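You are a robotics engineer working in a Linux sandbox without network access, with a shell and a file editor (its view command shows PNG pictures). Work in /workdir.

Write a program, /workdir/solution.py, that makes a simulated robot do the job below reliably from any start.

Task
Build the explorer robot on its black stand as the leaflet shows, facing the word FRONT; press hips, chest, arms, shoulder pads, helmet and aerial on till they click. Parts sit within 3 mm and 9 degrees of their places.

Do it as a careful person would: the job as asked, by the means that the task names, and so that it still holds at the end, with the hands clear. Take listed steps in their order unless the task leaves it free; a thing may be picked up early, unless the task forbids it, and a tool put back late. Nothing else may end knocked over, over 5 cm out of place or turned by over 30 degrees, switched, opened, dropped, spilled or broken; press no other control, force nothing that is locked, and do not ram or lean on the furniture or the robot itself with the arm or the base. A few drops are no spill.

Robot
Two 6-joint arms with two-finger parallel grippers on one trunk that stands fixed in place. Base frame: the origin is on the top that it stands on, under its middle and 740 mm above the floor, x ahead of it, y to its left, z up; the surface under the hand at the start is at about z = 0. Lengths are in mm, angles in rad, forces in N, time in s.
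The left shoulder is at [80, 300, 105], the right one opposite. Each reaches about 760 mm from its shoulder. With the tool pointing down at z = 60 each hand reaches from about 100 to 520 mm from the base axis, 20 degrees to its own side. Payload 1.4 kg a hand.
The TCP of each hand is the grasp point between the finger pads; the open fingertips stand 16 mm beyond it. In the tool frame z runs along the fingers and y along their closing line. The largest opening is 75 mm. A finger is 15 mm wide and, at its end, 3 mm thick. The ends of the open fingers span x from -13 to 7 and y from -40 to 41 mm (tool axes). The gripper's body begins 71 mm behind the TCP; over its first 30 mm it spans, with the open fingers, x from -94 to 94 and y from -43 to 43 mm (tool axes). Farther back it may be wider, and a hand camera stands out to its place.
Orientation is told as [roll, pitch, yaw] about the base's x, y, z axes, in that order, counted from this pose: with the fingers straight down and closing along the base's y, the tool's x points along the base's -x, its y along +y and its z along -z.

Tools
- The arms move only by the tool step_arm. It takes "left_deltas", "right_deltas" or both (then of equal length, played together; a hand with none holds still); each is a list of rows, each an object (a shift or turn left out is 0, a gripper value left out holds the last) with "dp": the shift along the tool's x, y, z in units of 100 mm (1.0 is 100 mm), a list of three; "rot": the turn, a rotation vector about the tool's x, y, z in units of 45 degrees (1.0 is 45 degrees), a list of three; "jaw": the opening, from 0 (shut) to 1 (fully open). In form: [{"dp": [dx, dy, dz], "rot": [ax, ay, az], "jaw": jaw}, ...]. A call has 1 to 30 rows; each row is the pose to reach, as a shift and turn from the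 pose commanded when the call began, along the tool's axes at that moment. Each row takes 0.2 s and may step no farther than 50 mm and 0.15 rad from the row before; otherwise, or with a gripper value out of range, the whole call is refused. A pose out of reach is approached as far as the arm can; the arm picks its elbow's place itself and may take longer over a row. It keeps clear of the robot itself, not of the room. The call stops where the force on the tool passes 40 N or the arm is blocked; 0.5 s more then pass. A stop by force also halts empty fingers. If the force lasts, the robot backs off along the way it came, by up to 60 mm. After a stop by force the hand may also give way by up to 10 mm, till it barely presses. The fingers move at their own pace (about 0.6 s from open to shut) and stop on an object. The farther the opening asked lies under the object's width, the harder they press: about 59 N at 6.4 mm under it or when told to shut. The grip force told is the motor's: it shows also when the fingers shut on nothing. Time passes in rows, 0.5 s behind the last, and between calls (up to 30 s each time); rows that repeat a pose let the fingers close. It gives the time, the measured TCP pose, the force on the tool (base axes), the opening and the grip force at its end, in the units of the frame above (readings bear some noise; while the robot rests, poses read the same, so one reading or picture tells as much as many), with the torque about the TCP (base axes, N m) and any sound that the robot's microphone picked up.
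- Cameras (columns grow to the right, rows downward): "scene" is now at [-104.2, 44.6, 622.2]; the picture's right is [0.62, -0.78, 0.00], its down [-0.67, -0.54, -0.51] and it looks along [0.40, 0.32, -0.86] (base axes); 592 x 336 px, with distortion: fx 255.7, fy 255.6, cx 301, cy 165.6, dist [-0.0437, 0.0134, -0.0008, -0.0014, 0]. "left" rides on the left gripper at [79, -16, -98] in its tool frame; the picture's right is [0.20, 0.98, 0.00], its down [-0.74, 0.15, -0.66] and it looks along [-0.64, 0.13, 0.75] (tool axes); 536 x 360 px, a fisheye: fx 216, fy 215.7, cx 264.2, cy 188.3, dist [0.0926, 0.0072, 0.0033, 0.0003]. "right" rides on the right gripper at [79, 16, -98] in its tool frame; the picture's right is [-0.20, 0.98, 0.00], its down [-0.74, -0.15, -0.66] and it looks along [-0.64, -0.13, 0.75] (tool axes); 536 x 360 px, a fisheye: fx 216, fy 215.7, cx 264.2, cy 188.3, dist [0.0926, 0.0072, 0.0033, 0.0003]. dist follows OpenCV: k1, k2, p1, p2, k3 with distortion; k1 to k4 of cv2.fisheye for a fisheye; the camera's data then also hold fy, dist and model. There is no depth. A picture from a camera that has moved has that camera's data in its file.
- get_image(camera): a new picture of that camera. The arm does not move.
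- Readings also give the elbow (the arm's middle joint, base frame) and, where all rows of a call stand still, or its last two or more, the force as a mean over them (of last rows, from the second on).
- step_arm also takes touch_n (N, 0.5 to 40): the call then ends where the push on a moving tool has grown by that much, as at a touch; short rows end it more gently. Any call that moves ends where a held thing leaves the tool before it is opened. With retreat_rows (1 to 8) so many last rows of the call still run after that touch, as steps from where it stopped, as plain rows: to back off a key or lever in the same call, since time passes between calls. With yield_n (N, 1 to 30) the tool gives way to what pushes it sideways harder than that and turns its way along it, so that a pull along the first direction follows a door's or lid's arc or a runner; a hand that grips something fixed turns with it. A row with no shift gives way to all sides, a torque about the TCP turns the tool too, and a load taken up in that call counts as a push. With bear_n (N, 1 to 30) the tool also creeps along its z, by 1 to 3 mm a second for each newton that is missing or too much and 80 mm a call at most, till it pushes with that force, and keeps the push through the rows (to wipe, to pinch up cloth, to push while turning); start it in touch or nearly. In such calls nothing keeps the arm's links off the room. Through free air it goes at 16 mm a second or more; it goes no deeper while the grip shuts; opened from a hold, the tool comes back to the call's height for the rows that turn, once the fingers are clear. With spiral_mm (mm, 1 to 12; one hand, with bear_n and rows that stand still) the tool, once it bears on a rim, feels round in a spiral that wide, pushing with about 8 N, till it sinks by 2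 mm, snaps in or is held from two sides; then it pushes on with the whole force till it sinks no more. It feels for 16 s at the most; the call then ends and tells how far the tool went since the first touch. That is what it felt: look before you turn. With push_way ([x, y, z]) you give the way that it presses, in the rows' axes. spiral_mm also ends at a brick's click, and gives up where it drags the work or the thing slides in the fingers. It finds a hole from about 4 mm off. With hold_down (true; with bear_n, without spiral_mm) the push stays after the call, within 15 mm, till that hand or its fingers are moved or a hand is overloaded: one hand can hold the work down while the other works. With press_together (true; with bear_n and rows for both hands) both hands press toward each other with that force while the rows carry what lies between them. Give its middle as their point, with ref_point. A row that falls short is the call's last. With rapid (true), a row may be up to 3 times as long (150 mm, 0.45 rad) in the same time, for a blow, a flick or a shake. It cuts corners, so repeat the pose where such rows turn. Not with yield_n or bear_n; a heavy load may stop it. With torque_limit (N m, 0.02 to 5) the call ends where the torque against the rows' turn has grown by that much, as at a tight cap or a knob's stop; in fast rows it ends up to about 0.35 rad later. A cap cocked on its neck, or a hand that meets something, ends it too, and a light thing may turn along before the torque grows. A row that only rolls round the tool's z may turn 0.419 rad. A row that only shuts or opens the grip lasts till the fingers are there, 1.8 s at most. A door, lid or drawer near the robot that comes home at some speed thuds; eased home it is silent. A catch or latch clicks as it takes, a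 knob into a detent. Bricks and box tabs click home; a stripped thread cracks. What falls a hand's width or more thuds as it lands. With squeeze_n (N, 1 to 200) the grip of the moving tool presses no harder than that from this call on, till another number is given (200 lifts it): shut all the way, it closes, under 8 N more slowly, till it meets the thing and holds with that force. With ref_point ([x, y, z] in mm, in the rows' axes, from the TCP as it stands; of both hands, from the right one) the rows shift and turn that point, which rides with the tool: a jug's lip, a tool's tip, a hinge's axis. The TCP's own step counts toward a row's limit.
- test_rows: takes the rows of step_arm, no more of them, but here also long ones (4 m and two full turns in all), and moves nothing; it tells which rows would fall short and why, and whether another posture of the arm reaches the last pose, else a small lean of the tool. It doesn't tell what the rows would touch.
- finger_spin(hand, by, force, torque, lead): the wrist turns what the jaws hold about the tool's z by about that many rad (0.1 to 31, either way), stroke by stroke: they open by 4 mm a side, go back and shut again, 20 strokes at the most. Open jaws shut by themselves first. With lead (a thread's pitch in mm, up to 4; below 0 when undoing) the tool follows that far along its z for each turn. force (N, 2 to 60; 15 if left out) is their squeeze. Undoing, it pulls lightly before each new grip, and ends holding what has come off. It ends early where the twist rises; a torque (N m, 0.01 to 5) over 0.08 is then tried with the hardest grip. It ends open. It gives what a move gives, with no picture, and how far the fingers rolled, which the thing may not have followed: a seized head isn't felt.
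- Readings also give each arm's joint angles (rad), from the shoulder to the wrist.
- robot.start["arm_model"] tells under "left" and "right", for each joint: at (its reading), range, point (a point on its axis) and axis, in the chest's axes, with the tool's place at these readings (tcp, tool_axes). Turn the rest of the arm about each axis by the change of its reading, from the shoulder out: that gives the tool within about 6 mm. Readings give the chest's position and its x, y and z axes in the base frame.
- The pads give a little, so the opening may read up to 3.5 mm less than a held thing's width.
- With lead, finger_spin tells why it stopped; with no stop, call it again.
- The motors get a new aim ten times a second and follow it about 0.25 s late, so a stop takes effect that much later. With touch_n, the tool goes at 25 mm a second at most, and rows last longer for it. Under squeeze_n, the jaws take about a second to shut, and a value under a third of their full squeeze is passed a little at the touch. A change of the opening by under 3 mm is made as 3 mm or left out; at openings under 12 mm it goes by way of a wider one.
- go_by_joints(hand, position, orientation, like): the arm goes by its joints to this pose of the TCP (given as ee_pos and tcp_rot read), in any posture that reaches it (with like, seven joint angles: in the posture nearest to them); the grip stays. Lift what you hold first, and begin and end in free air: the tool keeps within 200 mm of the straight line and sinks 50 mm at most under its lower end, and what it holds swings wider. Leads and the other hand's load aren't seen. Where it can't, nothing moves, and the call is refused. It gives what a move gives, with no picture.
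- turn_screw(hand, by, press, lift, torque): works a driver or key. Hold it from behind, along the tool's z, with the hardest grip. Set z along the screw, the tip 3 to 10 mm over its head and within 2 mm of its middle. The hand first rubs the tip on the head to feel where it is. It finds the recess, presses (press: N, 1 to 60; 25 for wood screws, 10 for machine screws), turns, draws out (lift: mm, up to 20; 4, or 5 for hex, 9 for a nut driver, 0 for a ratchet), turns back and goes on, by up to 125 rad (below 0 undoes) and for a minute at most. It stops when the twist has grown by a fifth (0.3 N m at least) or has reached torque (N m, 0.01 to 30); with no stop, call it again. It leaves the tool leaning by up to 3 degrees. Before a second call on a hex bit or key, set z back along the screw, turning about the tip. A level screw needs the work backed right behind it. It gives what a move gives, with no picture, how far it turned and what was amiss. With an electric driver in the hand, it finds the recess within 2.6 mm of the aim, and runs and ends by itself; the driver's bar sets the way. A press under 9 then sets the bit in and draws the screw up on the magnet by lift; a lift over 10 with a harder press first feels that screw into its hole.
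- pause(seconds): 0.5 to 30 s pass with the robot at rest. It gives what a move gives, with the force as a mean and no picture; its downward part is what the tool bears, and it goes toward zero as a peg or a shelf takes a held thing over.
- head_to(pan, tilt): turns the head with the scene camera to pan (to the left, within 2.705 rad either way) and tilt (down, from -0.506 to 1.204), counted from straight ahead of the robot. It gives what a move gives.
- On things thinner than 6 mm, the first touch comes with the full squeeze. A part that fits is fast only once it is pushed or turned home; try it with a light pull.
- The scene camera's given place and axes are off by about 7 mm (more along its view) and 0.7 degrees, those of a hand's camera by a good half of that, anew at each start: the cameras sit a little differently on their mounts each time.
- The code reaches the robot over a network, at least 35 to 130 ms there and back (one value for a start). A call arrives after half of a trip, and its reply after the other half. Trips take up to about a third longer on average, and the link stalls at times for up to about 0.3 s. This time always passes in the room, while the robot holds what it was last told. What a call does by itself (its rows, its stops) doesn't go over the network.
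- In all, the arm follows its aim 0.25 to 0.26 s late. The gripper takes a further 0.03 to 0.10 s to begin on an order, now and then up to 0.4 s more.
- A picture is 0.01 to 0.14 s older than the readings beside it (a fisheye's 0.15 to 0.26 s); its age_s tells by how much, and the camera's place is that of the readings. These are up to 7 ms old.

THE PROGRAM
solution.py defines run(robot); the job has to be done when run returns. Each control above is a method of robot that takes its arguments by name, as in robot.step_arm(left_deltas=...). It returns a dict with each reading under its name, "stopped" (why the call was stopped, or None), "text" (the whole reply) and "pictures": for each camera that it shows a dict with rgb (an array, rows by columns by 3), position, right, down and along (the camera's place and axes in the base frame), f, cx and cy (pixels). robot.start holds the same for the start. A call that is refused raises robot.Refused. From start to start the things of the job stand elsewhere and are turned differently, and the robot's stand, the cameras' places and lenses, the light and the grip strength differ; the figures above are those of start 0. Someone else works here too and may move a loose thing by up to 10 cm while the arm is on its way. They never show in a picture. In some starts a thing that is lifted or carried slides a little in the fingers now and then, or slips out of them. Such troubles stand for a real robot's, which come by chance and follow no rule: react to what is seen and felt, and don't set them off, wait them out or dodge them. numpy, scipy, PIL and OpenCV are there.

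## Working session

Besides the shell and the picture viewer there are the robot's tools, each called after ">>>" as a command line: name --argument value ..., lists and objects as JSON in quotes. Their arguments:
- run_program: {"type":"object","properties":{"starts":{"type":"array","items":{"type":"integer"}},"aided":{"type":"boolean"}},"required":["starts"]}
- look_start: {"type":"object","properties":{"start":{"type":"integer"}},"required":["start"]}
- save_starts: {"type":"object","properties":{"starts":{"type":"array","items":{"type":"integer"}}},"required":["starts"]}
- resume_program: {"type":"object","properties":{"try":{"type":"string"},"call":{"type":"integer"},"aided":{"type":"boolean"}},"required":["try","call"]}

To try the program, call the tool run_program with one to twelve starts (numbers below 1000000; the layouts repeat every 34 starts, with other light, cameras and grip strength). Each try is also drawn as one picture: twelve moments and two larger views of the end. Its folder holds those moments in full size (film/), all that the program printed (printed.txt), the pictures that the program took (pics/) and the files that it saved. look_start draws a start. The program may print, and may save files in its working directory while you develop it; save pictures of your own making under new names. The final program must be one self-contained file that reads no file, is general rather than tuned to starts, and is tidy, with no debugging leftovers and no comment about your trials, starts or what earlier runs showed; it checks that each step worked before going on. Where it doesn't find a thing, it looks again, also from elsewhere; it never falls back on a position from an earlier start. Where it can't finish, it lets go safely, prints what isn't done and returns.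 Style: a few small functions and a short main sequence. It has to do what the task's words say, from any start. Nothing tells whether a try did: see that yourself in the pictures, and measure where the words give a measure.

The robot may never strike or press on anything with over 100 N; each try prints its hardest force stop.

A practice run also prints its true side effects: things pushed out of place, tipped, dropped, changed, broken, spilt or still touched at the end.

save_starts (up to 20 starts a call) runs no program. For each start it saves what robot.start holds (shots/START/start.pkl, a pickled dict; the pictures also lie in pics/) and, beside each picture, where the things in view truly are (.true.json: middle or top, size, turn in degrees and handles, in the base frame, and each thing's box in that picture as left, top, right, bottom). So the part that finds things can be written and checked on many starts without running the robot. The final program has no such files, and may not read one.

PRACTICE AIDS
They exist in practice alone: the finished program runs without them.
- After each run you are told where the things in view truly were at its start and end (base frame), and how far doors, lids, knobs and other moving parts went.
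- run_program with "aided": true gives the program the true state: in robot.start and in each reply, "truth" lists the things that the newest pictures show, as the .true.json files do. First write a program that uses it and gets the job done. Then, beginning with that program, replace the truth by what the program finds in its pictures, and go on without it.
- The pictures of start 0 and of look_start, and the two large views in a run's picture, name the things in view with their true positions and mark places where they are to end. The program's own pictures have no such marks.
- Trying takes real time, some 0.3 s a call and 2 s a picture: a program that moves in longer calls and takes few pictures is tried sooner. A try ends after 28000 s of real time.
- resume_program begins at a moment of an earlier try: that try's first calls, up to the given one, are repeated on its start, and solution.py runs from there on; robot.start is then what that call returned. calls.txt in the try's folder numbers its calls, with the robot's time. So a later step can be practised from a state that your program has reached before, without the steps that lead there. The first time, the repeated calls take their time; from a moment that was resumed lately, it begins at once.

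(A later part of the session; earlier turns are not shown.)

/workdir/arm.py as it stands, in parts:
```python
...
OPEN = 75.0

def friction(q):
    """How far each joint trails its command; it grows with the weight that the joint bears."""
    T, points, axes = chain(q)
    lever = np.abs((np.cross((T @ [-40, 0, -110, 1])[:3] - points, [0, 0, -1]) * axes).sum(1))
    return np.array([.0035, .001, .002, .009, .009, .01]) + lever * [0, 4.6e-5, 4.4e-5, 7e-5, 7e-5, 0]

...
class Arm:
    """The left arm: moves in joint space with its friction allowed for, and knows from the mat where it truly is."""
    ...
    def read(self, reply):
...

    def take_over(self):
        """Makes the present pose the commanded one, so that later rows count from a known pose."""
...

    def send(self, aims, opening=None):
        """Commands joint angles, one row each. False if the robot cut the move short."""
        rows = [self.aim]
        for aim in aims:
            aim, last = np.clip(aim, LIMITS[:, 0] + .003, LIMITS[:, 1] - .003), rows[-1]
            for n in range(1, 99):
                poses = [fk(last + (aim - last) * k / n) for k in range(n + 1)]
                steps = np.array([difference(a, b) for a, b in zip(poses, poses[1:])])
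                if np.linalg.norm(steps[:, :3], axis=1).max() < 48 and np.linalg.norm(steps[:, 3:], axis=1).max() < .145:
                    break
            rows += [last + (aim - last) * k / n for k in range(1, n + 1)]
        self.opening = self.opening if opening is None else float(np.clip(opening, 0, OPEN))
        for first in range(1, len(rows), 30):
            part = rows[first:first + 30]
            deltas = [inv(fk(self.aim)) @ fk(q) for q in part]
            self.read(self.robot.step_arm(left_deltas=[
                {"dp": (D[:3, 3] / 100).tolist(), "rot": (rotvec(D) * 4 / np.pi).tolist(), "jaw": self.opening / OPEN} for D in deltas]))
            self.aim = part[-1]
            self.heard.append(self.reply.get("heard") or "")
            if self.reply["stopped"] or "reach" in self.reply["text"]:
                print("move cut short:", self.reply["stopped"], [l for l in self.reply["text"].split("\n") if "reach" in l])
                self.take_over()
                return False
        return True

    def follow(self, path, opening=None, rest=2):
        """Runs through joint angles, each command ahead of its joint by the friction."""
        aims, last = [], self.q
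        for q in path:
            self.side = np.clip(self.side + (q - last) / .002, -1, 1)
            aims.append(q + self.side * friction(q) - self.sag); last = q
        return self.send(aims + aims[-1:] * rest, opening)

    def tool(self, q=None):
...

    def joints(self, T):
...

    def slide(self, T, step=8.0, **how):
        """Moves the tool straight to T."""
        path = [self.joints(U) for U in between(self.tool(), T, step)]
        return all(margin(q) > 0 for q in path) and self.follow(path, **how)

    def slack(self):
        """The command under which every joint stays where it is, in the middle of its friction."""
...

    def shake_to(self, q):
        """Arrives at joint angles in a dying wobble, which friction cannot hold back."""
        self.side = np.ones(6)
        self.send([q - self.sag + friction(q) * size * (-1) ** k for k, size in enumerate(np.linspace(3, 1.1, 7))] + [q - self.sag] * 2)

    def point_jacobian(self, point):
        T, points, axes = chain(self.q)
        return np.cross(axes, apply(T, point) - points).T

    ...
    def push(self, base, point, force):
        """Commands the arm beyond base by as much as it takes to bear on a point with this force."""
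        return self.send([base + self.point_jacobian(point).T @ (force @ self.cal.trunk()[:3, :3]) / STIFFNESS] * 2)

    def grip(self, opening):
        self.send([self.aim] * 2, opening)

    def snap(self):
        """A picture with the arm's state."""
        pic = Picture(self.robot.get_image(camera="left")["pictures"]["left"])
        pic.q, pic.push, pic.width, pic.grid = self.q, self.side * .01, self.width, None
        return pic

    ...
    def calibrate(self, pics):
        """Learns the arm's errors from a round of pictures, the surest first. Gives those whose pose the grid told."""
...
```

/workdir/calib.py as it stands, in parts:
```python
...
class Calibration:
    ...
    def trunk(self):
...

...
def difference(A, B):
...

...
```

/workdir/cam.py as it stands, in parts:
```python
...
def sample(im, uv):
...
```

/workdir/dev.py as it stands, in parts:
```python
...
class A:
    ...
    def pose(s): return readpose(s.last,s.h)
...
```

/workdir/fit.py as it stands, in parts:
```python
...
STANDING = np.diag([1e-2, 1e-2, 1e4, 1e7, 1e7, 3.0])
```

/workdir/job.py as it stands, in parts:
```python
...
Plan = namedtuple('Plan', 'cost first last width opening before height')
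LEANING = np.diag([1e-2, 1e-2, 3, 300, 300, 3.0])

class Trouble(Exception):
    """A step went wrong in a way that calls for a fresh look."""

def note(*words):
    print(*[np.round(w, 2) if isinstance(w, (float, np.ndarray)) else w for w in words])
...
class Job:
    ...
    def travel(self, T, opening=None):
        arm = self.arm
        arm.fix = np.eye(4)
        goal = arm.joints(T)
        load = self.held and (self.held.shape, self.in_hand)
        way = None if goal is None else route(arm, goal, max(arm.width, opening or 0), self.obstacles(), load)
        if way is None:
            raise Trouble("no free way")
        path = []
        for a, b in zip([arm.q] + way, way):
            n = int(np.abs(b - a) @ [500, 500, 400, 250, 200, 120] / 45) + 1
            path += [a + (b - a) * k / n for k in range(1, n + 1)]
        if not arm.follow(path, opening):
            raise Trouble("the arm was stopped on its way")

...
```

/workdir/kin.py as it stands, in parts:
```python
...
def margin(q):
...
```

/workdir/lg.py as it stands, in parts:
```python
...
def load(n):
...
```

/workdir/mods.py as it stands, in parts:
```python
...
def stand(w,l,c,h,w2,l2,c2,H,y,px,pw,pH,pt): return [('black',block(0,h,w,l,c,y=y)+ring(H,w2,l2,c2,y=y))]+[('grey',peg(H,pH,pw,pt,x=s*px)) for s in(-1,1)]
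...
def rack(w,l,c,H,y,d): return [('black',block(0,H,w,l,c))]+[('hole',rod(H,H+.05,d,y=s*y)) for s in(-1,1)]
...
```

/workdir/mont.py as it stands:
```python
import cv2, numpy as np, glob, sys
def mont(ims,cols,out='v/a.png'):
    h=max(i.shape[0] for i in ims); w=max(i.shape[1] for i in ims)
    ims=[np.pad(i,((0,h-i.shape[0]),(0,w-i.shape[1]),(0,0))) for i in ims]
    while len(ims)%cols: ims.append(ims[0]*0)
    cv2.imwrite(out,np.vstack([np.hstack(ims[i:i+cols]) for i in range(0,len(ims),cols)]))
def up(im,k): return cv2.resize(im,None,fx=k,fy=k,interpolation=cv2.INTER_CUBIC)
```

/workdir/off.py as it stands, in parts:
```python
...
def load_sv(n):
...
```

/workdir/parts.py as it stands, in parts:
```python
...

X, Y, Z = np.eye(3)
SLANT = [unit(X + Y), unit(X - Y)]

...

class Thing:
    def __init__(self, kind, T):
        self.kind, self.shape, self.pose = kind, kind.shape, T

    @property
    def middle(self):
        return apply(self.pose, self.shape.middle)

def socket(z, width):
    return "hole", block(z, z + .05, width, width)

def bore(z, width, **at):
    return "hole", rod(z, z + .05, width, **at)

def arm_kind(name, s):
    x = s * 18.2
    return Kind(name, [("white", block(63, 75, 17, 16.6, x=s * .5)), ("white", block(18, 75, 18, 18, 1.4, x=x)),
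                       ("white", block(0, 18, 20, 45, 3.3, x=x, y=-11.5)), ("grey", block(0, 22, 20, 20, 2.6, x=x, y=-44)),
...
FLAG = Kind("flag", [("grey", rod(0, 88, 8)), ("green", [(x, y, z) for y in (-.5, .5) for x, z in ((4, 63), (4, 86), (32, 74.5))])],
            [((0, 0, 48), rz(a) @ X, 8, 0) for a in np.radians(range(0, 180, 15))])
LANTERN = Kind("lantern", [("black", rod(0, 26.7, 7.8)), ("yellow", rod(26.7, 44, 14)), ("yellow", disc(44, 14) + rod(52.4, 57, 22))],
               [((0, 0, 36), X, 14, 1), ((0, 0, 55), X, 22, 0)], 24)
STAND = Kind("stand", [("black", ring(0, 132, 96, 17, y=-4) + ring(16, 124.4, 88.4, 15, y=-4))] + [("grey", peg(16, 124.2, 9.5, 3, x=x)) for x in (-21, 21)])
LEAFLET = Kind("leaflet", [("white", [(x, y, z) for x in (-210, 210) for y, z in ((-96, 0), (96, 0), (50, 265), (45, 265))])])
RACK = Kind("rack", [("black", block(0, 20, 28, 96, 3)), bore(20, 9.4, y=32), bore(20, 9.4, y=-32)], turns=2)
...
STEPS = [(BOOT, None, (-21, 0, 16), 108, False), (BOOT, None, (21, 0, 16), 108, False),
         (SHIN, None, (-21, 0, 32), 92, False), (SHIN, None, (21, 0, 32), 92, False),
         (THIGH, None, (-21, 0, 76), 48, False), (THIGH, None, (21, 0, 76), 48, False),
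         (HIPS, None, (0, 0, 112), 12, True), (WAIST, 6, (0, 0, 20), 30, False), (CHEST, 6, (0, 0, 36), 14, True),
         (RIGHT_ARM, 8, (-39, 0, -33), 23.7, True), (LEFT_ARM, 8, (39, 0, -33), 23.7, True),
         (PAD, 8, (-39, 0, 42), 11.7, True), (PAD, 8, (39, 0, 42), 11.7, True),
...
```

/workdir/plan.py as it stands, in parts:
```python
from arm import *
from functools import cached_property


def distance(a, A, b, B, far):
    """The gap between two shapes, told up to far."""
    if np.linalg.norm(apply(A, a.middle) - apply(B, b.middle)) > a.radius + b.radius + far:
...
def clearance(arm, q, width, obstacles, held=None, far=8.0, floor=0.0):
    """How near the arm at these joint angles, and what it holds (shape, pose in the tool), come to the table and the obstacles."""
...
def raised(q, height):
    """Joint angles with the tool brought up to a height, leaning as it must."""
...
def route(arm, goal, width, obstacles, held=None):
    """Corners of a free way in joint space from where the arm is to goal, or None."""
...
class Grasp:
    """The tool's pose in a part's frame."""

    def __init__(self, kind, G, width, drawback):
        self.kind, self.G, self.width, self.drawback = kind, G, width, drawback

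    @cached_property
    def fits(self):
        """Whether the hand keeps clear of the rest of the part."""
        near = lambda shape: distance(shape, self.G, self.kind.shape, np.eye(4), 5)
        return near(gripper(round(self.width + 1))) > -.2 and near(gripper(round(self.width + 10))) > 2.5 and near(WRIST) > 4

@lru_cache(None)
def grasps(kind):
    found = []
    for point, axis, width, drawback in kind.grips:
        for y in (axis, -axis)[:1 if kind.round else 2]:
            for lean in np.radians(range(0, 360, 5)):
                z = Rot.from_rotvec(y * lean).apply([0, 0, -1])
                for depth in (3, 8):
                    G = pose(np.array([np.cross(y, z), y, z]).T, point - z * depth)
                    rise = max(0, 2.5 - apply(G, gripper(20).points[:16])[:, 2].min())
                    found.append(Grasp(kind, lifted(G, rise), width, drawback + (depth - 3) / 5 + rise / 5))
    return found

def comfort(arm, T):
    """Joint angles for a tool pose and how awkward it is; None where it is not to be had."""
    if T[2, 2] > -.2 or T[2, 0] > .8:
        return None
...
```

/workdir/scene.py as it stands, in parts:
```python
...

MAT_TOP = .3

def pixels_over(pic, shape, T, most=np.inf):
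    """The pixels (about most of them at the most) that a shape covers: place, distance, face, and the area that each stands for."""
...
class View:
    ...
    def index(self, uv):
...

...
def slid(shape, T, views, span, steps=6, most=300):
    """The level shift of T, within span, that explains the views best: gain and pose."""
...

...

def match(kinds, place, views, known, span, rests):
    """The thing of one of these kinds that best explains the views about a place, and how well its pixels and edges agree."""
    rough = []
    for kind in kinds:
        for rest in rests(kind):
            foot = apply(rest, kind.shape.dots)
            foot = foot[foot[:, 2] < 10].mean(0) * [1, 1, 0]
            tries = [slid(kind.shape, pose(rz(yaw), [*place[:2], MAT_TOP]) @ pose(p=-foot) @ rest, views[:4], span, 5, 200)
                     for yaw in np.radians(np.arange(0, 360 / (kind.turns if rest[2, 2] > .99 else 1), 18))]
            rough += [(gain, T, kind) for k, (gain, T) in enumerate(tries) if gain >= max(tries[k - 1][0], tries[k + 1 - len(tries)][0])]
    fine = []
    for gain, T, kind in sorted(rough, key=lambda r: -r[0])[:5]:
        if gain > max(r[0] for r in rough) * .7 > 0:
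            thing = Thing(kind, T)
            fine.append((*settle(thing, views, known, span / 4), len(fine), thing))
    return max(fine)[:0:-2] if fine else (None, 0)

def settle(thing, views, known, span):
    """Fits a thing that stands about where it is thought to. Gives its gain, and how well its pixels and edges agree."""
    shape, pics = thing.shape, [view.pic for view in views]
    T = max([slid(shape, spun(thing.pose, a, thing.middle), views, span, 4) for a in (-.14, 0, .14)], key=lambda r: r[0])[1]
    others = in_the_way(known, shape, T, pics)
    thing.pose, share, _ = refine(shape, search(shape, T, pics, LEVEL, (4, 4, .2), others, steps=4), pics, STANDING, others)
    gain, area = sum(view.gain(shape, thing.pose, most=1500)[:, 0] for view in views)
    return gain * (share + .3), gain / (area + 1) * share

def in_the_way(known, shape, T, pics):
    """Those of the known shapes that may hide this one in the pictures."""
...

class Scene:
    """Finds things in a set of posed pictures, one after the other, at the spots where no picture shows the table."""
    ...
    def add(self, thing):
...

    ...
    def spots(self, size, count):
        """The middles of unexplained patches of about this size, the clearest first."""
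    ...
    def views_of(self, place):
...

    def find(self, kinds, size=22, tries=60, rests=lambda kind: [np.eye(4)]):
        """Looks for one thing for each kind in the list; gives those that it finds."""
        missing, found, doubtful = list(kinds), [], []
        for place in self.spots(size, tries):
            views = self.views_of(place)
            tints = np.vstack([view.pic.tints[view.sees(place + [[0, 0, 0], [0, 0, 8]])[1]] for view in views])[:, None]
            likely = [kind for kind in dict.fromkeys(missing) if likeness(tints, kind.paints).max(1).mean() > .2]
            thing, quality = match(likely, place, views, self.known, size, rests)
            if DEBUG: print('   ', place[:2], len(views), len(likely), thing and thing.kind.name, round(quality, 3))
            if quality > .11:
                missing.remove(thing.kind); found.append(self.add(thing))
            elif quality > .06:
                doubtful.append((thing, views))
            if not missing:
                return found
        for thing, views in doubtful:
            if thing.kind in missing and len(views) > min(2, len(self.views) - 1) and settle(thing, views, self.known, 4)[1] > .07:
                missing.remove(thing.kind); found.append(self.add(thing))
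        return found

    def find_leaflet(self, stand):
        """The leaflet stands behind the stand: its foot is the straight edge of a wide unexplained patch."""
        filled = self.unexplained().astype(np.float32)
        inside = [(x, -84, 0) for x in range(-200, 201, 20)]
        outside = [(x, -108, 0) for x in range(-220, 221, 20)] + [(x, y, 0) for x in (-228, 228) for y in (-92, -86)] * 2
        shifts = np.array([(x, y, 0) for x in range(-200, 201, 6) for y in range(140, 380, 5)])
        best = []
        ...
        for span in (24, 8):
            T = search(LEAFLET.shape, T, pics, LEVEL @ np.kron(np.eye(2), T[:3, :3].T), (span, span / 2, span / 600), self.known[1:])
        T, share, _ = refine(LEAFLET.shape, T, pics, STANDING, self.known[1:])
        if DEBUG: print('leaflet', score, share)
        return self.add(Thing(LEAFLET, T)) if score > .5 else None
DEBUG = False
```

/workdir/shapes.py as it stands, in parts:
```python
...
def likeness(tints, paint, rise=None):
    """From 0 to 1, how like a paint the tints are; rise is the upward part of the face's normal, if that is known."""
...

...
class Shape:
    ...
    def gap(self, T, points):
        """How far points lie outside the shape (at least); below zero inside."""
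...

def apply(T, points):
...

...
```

View /workdir/v/a.png

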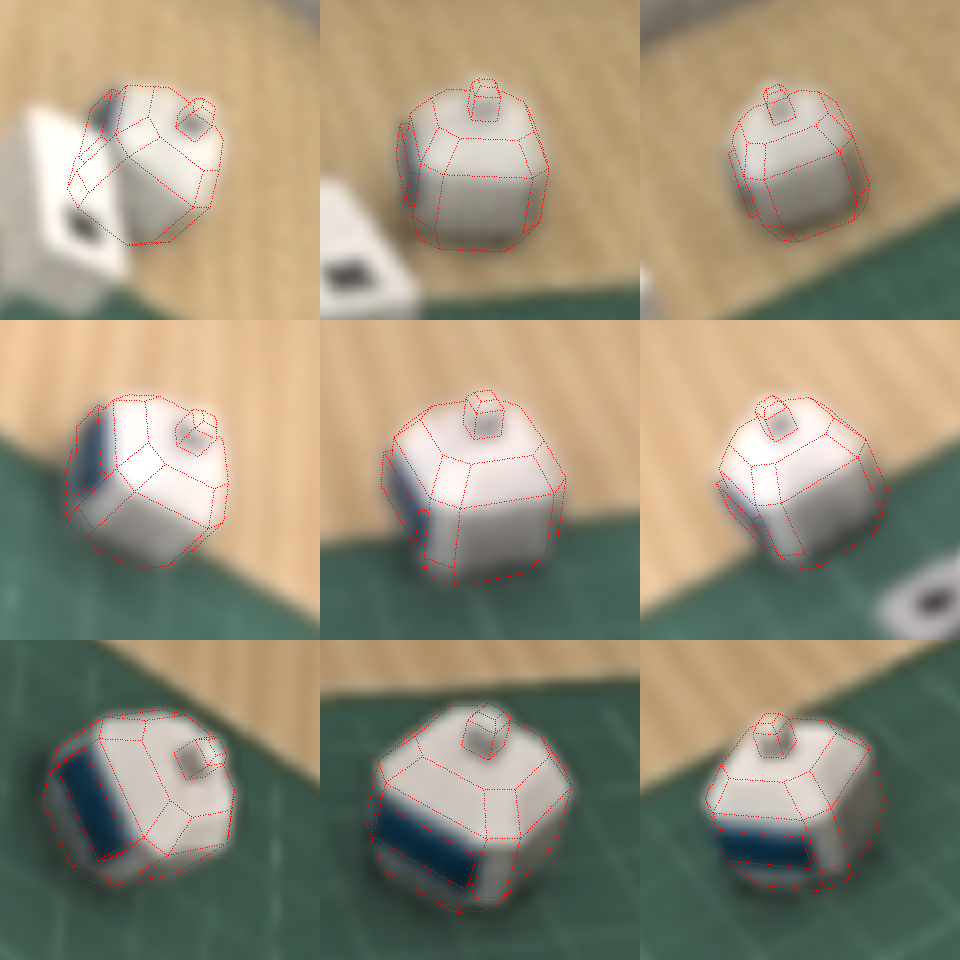

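```bash
cd /workdir && cat > t27.py <<'EOF'
from off import *
arm,pics,done,things=load_sv(0)
arm.cal.x[:]=0
print('tip height, twist -> max tip radius (lean, closing tilt)')
for width in (20,52):
 for h in (8,14,20,33):
  row=[]
  for twist in (0,-10,-20,-30,-40,-50):
    best=None
    for lean in range(44,84,2):
        R=tool(0,lean)@rz(np.radians(twist))
        for r in range(790,680,-1):
            T=pose(R,np.array([60+r,300,h])-R@[1,0,14.7]); q=ik(T)
            if q is not None and margin(q)>.05 and q[2]>.36: break
        else: continue
        if clearance(arm,q,width,[])>1.5 and (best is None or r>best[0]): best=(r,lean,np.degrees(np.arcsin(T[2,1])))
    row.append('%d (%d,%d)'%best if best else '-')
  print(width,h,row)
import glob
for n in range(20):
    seen={}
    for f in glob.glob(f'shots/{n}/**/*.true.json',recursive=True):
        d=json.load(open(f)); d=d if isinstance(d,list) else d.get('things',d)
        for t in d:
            if t['name'] in('white helmet','orange aerial'): c=np.array(t['centre'][:2])-[60,300]; seen[t['name'][-6:]]=(round(np.hypot(*c)),round(np.degrees(np.arctan2(c[1],c[0]))),t['yaw'])
    if seen: print(n,seen)
for n in range(8):
    arm,pics,done,things=load_sv(n); B=inv(arm.cal.trunk())
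    print(n,[(t.kind.name,round(np.hypot(*c)),round(np.degrees(np.arctan2(c[1],c[0])))) for t in things if t.kind in (HELMET,AERIAL,RIGHT_ARM,CHEST) for c in [apply(B,t.middle)[:2]-[60,300]]])
EOF
python t27.py
```

```text
tip height, twist -> max tip radius (lean, closing tilt)
20 8 ['691 (50,0)', '700 (52,-7)', '-', '-', '-', '-']
20 14 ['706 (54,0)', '706 (54,-8)', '715 (56,-16)', '724 (58,-25)', '740 (62,-34)', '758 (68,-45)']
20 20 ['712 (56,0)', '713 (56,-8)', '721 (58,-16)', '737 (62,-26)', '751 (66,-35)', '763 (70,-46)']
20 33 ['724 (60,0)', '725 (60,-8)', '733 (62,-17)', '747 (66,-27)', '760 (70,-37)', '774 (76,-48)']
52 8 ['691 (50,0)', '-', '-', '-', '-', '-']
52 14 ['706 (54,0)', '706 (54,-8)', '715 (56,-16)', '-', '-', '-']
52 20 ['712 (56,0)', '713 (56,-8)', '721 (58,-16)', '737 (62,-26)', '712 (54,-31)', '685 (46,-33)']
52 33 ['724 (60,0)', '725 (60,-8)', '733 (62,-17)', '747 (66,-27)', '760 (70,-37)', '774 (76,-48)']
0 [('chest', 571, 7), ('right arm', 514, 31), ('helmet', 725, 16), ('aerial', 700, 1)]
1 [('chest', 578, 7), ('right arm', 584, 25), ('helmet', 722, 21), ('aerial', 688, 12)]
2 [('chest', 584, 6), ('right arm', 561, 30), ('aerial', 702, 10), ('helmet', 589, 21)]
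3 [('chest', 590, 8), ('right arm', 504, 34), ('helmet', 660, 15), ('aerial', 645, 4)]
4 [('chest', 625, 0), ('right arm', 598, 18), ('helmet', 660, 24), ('aerial', 697, 9)]
5 [('chest', 613, 9), ('right arm', 621, 21), ('helmet', 690, 13), ('aerial', 707, 20)]
6 [('chest', 615, 1), ('right arm', 533, 33), ('helmet', 624, 18), ('aerial', 698, 6)]
7 [('chest', 582, 7), ('right arm', 496, 31), ('helmet', 640, 15), ('aerial', 625, 20)]
```

```bash
cd /workdir; stat -c '%w %y %n' runs/019_start*/survey.pkl runs/019_start*/film.png | cut -c12-19,47-55,72-; cat runs/019_start0/calls.txt | head -5; cat pr.sh show.py t10.py
```

```text
00:26:37 00:26:37 runs/019_start0/survey.pkl
00:26:39 00:26:39 runs/019_start1/survey.pkl
00:26:49 00:26:49 runs/019_start2/survey.pkl
00:26:47 00:26:47 runs/019_start3/survey.pkl
00:26:49 00:26:49 runs/019_start4/survey.pkl
00:26:48 00:26:48 runs/019_start5/survey.pkl
00:26:37 00:26:37 runs/019_start6/survey.pkl
00:26:39 00:26:39 runs/019_start7/survey.pkl
00:26:42 00:00:00 runs/019_start0/film.png
00:26:43 00:00:00 runs/019_start1/film.png
00:26:54 00:00:00 runs/019_start2/film.png
00:26:51 00:00:00 runs/019_start3/film.png
00:26:53 00:00:00 runs/019_start4/film.png
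00:26:52 00:00:00 runs/019_start5/film.png
00:26:42 00:00:00 runs/019_start6/film.png
00:26:43 00:00:00 runs/019_start7/film.png
1 0.8 s go_by_joints
2 1.9 s step_arm
3 3.3 s step_arm
4 3.4 s get_image
5 5.1 s step_arm
#!/bin/bash
# compact print of a run's log: pr.sh RUN [from-regex]
f=$(ls -d /workdir/runs/$(printf %03d $1)_start${3}*|head -1)/printed.txt
sed -n "/${2:-.}/,\$p" $f | sed 's/  */ /g; s/\[ /[/g; s/ \]/]/g; s/sight: held \([0-9.]*\) \[[^]]*\] support \([0-9.]*\)/S \1 \2/; s/\(\.[0-9]\)[0-9]\([] ]\)/\1\2/g' | cut -c1-170
from devrun import *
from look import virt
from mont import *
import glob
def loadrun(n,s=''):
    return pickle.load(open(glob.glob(f'/workdir/runs/{int(n):03d}_start{s}*')[0]+'/log.pkl','rb'))[:2]
def overlay(shot,k=2):
    p,things,held,in_hand,idx=shot[:5]
    im=up(p.rgb[:,:,::-1].copy(),k); p=copy.copy(p); p.rgb=p.rgb.astype(np.float32)
    L=[(ALL[n].shape,T) for n,T in things if n!=held and n in ALL]
    if held: L.append((ALL[held].shape,p.tool@in_hand))
    p.blockers=p.blockers[:1]
    for s,T in L:
        if np.linalg.norm(T[:3,3]-p.pose[:3,3])>330 or not p.shows(p.project(apply(T,s.middle)),-40): continue
        for u in Outline(s,T,p,[o for o in L if o[1] is not T],3).uv: cv2.circle(im,(int((u[0]+.5)*k*8-4),int((u[1]+.5)*k*8-4)),6,(0,255,255),-1,cv2.LINE_AA,3)
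    return im
if __name__=='__main__':
    shots,log=loadrun(*sys.argv[1].split(':'))
    ims=[overlay(shots[int(i)])[80:640,236:836] for i in sys.argv[2:]]
    print(len(shots)); mont(ims,min(3,len(ims)))
from devrun import *
class FakeArm(Arm):
    def __init__(s):
        s.cal=Calibration('left',LENS); s.fix=np.eye(4); s.side=np.zeros(6); s.q=ik(about_base(*SURVEY[-1])); s.width=75
for p in SURVEY: print(margin(ik(about_base(*p))).round(2),end=' ')
print()
for n in map(int,sys.argv[1:]):
    job=Job.__new__(Job); job.arm=FakeArm(); job.things=from_truth(n); job.built=[]; job.held=None
    job.stand=next(t for t in job.things if t.kind is STAND)
    for step in range(20):
        thing=[t for t in job.things if t.kind is STEPS[step][0] and t not in job.built][0]
        t0=time.time(); b=job.plan_mount(thing,step,limit=12); via=''
        if b is None:
            goal=job.resting_place(thing,step)
            if goal is not None: via='via %s cost %.1f'%(goal[:2,3].round(),job.plan_move(thing,goal).cost); thing.pose=goal
            b=job.plan_mount(thing,step)
        if b:
            T=job.seat(step)@b.last
            lean=lambda T:round(np.degrees(np.arctan2(-T[2,0],-T[2,2])))
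            if via or n==0: print(n,step,thing.kind.name,via,'cost %.1f'%b.cost,'w',b.width,'lean',lean(T),'at',b.last[:3,3].round(),'rel',b.height,'yaw',round(np.degrees(np.arctan2(T[1,1],T[0,1]))-90),'t %.1f'%(time.time()-t0))
        else: print(n,step,thing.kind.name,'NONE','t %.1f'%(time.time()-t0))
        thing.pose=job.seat(step); job.built.append(thing)
```

```bash
cd /workdir && cp job.py job_old.py && python - <<'EOF'
s=open('scene.py').read()
s=s.replace("quality > .11:","quality > .09:").replace("elif quality > .06:","elif quality > .05:").replace("4)[1] > .07:","4)[1] > .065:")
s=s.replace('''    return max(fine)[:0:-2] if fine else (None, 0)
''','''    if not fine:
        return None, 0
    thing = max(fine)[-1]
    return thing, settle_any_way(thing, views, known, 3)

def settle_any_way(thing, views, known, span):
    """Like settle, but also tries the quarter turns that would make the thing look different. Gives how well the best agrees."""
    count = 4 // min(thing.kind.turns, 4) if thing.upright else 1
    twins = [Thing(thing.kind, thing.pose @ pose(rz(k * np.pi / 2))) for k in range(count)]
    fits = np.array([settle(twin, views, known, span) for twin in twins])
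    best = (fits[:, 0] * np.r_[1.02, np.ones(count - 1)]).argmax()
    thing.pose = twins[best].pose
    return fits[best, 1]
''')
s=s.replace('''(4, 4, .2), others, steps=4), pics, STANDING, others)''','''(4, 4, .2), others, steps=4), pics, thing.freedom, others)''')
s=s.replace('''def match(kinds, place, views, known, span, rests):''','''def match(kinds, place, views, known, span, fallen):''')
s=s.replace("for rest in rests(kind):","for rest in kind.rests if fallen else [np.eye(4)]:")
s=s.replace("rests=lambda kind: [np.eye(4)]):","fallen=False):").replace("self.known, size, rests)","self.known, size, fallen)")
s=s.replace('''    def find_leaflet(''','''    def find_in_rack(self, kind, rack):
        views, best = self.views_of(rack.pose[:3, 3] + 60 * Z), []
        for y in (-32, 32):
            for yaw in np.radians(np.arange(0, 360 / kind.turns, 15)):
                T = rack.pose @ pose(rz(yaw), (0, y, RACK_FLOOR))
                best.append((slid(kind.shape, T, views, 2, 1, 600)[0], len(best), Thing(kind, T)))
        thing = max(best)[2]
        quality = settle(thing, views, self.known, 1)[1]
        if DEBUG: print('   ', kind.name, round(quality, 3))
        return [self.add(thing)] if quality > .06 else []

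    def find_leaflet(''')
s=s.replace("MAT_TOP = .3\n","")
open('scene.py','w').write(s)

s=open('parts.py').read()
s=s.replace('''X, Y, Z = np.eye(3)
''','''from functools import cached_property

X, Y, Z = np.eye(3)
MAT_TOP, RACK_FLOOR = .3, 4.0
''')
s=s.replace('''
class Thing:''','''
    @cached_property
    def rests(self):
        """The poses in which it can lie on the table, the steadiest first."""
        shape, found = self.shape, []
        inside = np.random.default_rng(0).uniform(shape.low, shape.high, (20000, 3))
        centre = inside[shape.gap(np.eye(4), inside) < 0].mean(0) * ([0, 0, 1] if self.round else 1)
        for normal in ConvexHull(shape.points).equations[:, :3]:
            R = Rot.align_vectors([-Z], [normal])[0].as_matrix()
            points = (shape.points - centre) @ R.T
            height = -points[:, 2].min()
            foot = ConvexHull(points[points[:, 2] < .4 - height, :2], qhull_options="QJ")
            lean = -foot.equations[:, 2].max() / height
            if lean > .15:
                found.append((-lean, len(found), pose(R, (0, 0, height) - R @ centre * Z)))
        rests = []
        for _, _, T in sorted(found):
            if all(T[2, :3] @ rz(2 * np.pi * k / self.turns) @ U[2, :3] < .985 for U in rests for k in range(self.turns)):
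                rests.append(T)
        return rests

class Thing:''')
s=s.replace('''        return apply(self.pose, self.shape.middle)
''','''        return apply(self.pose, self.shape.middle)

    @property
    def upright(self):
        return self.pose[2, 2] > .97

    @property
    def freedom(self):
        """How firmly a fit is held to the thing's pose: one that stands in a hole may lean."""
        return LEANING if self.upright and self.pose[2, 3] > 2 else STANDING
''')
open('parts.py','w').write(s)
s=open('fit.py').read()
s+='''LEANING = np.diag([1e-2, 1e-2, 3, 300, 300, 3.0])
'''
open('fit.py','w').write(s)
EOF
cat > t28.py <<'EOF'
from devrun import *
for k in dict.fromkeys(s[0] for s in STEPS): print(k.name,[tuple(np.round(T[2,:3],1).tolist()) for T in k.rests])
EOF
python t28.py | sed 's/0\.0/0/g; s/, /,/g; s/-0,/0,/g'
```

```text
boot [(0,0,1.0),(0,0,-1.0)]
shin [(0,0,1.0),(0,-1.0,-0.2),(0,1.0,0.2),(-1.0,0,-0.1),(1.0,0,-0.1),(0,0,-1.0)]
thigh [(0,0,1.0),(0,0,-1.0),(-0.7,-0.7,0.2)]
hips [(0,0,1.0),(-0.8,0,-0.6),(0.8,0,-0.6),(0,1.0,0)]
waist [(0,0,1.0),(0,0,-1.0),(0,-1.0,0.2),(-1.0,0,0.2),(1.0,0,-0.2),(0,1.0,-0.2)]
chest [(0,0,1.0),(0,-0.7,-0.7),(0,1.0,0)]
right arm [(1.0,0,-0),(-1.0,0,0.2),(0,0,1.0),(0,-1.0,-0),(0,0.8,-0.6)]
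left arm [(-1.0,0,-0),(1.0,0,0.2),(0,0,1.0),(0,-1.0,-0),(0,0.8,-0.6)]
shoulder pad [(0,0,1.0),(0,0,-1.0),(-1.0,0,0),(0,-1.0,0),(0.9,0,-0.4)]
backpack [(0,0,1.0),(0,0,-1.0),(0,-1.0,0),(-1.0,0,0)]
tank [(0,0,1.0),(-0.8,0.6,0)]
helmet [(0,0,1.0),(0,-1.0,0),(-1.0,0,0),(1.0,0,0),(0,0.9,-0.5),(0,1.0,0),(0,0.9,0.4),(-0.5,-0.5,-0.6),(-0.7,-0.7,0),(-0.5,0.5,-0.6),(0.8,0,-0.6),(0.5,-0.5,-0.6)]
aerial [(0,0,1.0),(0,1.0,0),(0.8,0,0.5)]
flag [(-0.1,-1.0,0),(-0.1,1.0,0)]
lantern [(0,0,-1.0),(-0.8,0.6,0.1)]
```

```bash
cd /workdir && python - <<'EOF'
s=open('parts.py').read()
s=s.replace("if lean > .15:","if lean > .02:").replace("< .985 for U","< .965 for U")
s=s.replace("one that stands in a hole may lean.","one that lies, or stands in a hole, may lean.").replace("return LEANING if self.upright and self.pose[2, 3] > 2 else STANDING","return STANDING if self.upright and self.pose[2, 3] < 2 else LEANING")
open('parts.py','w').write(s)

s=open('arm.py').read()
s=s.replace('''def friction(q):''','''class Trouble(Exception):
    """A step went wrong in a way that calls for a fresh look."""

def friction(q):''',1)
old=s[s.index('''            if self.reply["stopped"] or "reach"'''):s.index("    def follow(")]
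s=s.replace(old,'''            why = self.reply["stopped"] or ("reach" in self.reply["text"] and "a pose was out of reach")
            if why:
                self.take_over()
                raise Trouble(why)

''')
s=s.replace('"""Commands joint angles, one row each. False if the robot cut the move short."""','"""Commands joint angles, one row each."""')
s=s.replace("        return self.send(aims + aims[-1:] * rest, opening)","        self.send(aims + aims[-1:] * rest, opening)")
s=s.replace('''        return all(margin(q) > 0 for q in path) and self.follow(path, **how)''','''        if min(margin(q) for q in path) <= 0:
            raise Trouble("a straight move is out of reach")
        self.follow(path, **how)''')
s=s.replace("        return self.send([base +","        self.send([base +")
a=s.index("    def shake_to"); b=s.index("    def point_jacobian"); s=s[:a]+s[b:]
a=s.index("    def grip("); b=s.index("    def snap("); s=s[:a]+'''    def jaw(self, opening):
        self.send([self.slack()] * 2, opening)

    def holds(self):
        return self.reply["left_gripper_force"] > 15 and self.width > self.opening + 1.5

'''+s[b:]
open('arm.py','w').write(s)

s=open('plan.py').read()
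s=s.replace("from functools import cached_property\n","")
open('plan.py','w').write(s)
EOF
python t28.py | awk '{print $1, gsub(/\(/,"(")}' | tr '\n' ' '
cat > bench.py <<'EOF'
from plan import *

def note(*words):
    print(*[np.round(w, 2) if isinstance(w, (float, np.ndarray)) else w for w in words])

def about_base(azimuth, radius, z, pitch, twist=0, roll=0):
    return pose(tool(azimuth, pitch, roll) @ rz(np.radians(twist)), rz(np.radians(azimuth)) @ [radius, 0, 0] + [60, 300, z])

# Tool poses about the arm's base from which its camera sees the whole work area.
SURVEY = np.array([(8, 290, 185, 14, 0, 0), (-12, 250, 185, 12, 10, 0), (-38, 240, 185, 12, -10, 8), (-62, 300, 170, 10, 15, -8),
                   (-72, 190, 140, 0, 0, 0), (-45, 140, 130, 0, -20, 0), (-5, 150, 135, 0, -30, 10), (28, 250, 180, 12, -25, 0),
                   (34, 400, 180, 20, -30, -10), (22, 480, 195, 34, 0, 0), (6, 440, 200, 30, 15, 8), (-20, 360, 205, 22, 45, 0)])

class Bench:
    """What stands where, and the arm's ways between it."""

    def __init__(self, robot):
        self.arm, self.dice = Arm(robot), np.random.default_rng(0)
        self.things, self.built, self.held, self.in_hand, self.stale = [], [], None, None, False

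    def all(self, kind):
        return [t for t in self.things if t.kind is kind]

    def loose(self):
        return [t for t in self.things if t.kind.grips and t not in self.built and t is not self.held]

    def obstacles(self, *but):
        return [(t.shape, t.pose) for t in self.things if t not in but and t is not self.held] + [(BODY, self.arm.cal.trunk())]

    def near(self, thing, pics):
        return in_the_way(self.obstacles(thing), thing.shape, thing.pose, pics)

    def travel(self, T, opening=None):
        arm = self.arm
        arm.fix = np.eye(4)
        goal = arm.joints(T)
        load = self.held and (self.held.shape, self.in_hand)
        way = route(arm, goal, max(arm.width, opening or 0), self.obstacles(), load) if margin(goal) > 0 else None
        if way is None:
            raise Trouble("no free way")
        path = []
        for a, b in zip([arm.q] + way, way):
            n = int(np.abs(b - a) @ [500, 500, 400, 250, 200, 120] / 45) + 1
            path += [a + (b - a) * k / n for k in range(1, n + 1)]
        arm.follow(path, opening)

    def look(self):
        """A picture; where it shows bare table in a thing's place, the bench is marked for a new survey."""
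        pic = self.arm.look()
        for thing in self.loose():
            uv, _, _, area = pixels_over(pic, thing.shape, thing.pose, 200)
            if len(uv) * area > 200 and np.median(likeness(sample(pic.tints, uv)[:, None], np.array([MAT, WOOD]), 1).max(1)) > .6:
                note("  gone?", thing.kind.name, len(uv) * area)
                self.stale = True
        return pic

    def first_survey(self):
        arm, pics = self.arm, []
        arm.follow([raised(arm.q, height) for height in (140, 160, 180)], rest=0)
        for k, place in enumerate(SURVEY):
            arm.follow([ik(about_base(*place))], (50, 25, 8, 35, 75)[k % 5])
            pics.append(arm.snap())
        self.take_stock(arm.calibrate(pics), False)

    def survey(self):
        """Looks over the work area again, from other places than before."""
        arm, pics = self.arm, []
        nearer = lambda place: np.linalg.norm(about_base(*place)[:3, 3] - arm.tool()[:3, 3])
        for place in np.roll(SURVEY, -np.argmin([nearer(place) for place in SURVEY]), 0):
            for _ in range(12):
                T = arm.cal.trunk() @ about_base(*place + self.dice.uniform(-1, 1, 6) * [10, 50, 25, 8, 25, 10])
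                q = arm.joints(T)
                if margin(q) > .05 and clearance(arm, q, OPEN, self.obstacles(), far=31) > 30:
                    self.travel(T, self.dice.choice([5, 40, OPEN]))
                    pics.append(arm.look())
                    break
        self.take_stock(pics, True)

    def take_stock(self, pics, fallen):
        """Keeps the things that the pictures still show in their places, and looks for all others."""
        self.stale = False
        body = [(BODY, self.arm.cal.trunk())]
        scene = Scene(pics, body + [(t.shape, t.pose) for t in self.built])
        was, self.things = self.things, list(self.built)
        for thing in was:
            if thing not in self.built and (thing.kind is LEAFLET or scene.confirms(thing, was)):
                self.things.append(scene.add(thing))
        if not self.all(STAND):
            self.things += scene.find([STAND], 80, 6)
        if self.all(STAND) and not self.all(LEAFLET):
            self.things += scene.find_leaflet(self.all(STAND)[0])
        self.things += scene.find([kind for kind in self.missing() if kind not in (STAND, LEAFLET, FLAG, LANTERN)])
        for kind in (FLAG, LANTERN):
            if self.all(RACK) and not self.all(kind):
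                self.things += scene.find_in_rack(kind, self.all(RACK)[0])
        if fallen:
            self.things += scene.find([kind for kind in self.missing() if kind.grips], 16, 12, True)
        for thing in set(self.loose()) - set(was) if self.all(STAND) else ():
            if thing.upright:
                period = 2 * np.pi / thing.kind.turns
                thing.pose = thing.pose @ pose(rz(period * np.rint(difference(self.all(STAND)[0].pose, thing.pose)[5] / period)))
        note("found", len(self.things), "missing", [kind.name for kind in self.missing()])

    def missing(self):
        kinds = [STAND, LEAFLET, RACK] + [step[0] for step in STEPS]
        for thing in self.things:
            kinds.remove(thing.kind)
        return kinds
EOF
python - <<'EOF'
s=open('/workdir/scene.py').read()
s=s.replace("return self.add(Thing(LEAFLET, T)) if score > .5 else None","return [self.add(Thing(LEAFLET, T))] if score > .5 else []")
s=s.replace("self.known[1:]","self.known")
s=s.replace("(span, span / 2, span / 600), self.known)","(span, span / 2, span / 600), [(stand.shape, stand.pose)])").replace("T, pics, STANDING, self.known)","T, pics, STANDING, [(stand.shape, stand.pose)])")
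s=s.replace('''    def find(self''','''    def confirms(self, thing, things):
        """Whether the thing still stands about where it did; its pose is measured anew."""
        twin, views = Thing(thing.kind, thing.pose), self.views_of(thing.middle)
        others = [(t.shape, t.pose) for t in things if t is not thing]
        quality = settle(twin, views, others, 5)[1] if views else 1
        if DEBUG: print('    confirm', thing.kind.name, round(quality, 3))
        if quality > .07:
            thing.pose = twin.pose
        return quality > .07

    def find(self''')
s=s.replace('''        missing, found, doubtful = list(kinds), [], []
        for place in self.spots(size, tries):''','''        missing, found, doubtful = list(kinds), [], []
        for place in self.spots(size, tries if kinds else 0):''')
open('/workdir/scene.py','w').write(s)
EOF
```

```text
boot 7 shin 8 thigh 5 hips 7 waist 6 chest 8 right 5 left 5 shoulder 7 backpack 4 tank 3 helmet 25 aerial 4 flag 10 lantern 3 
```

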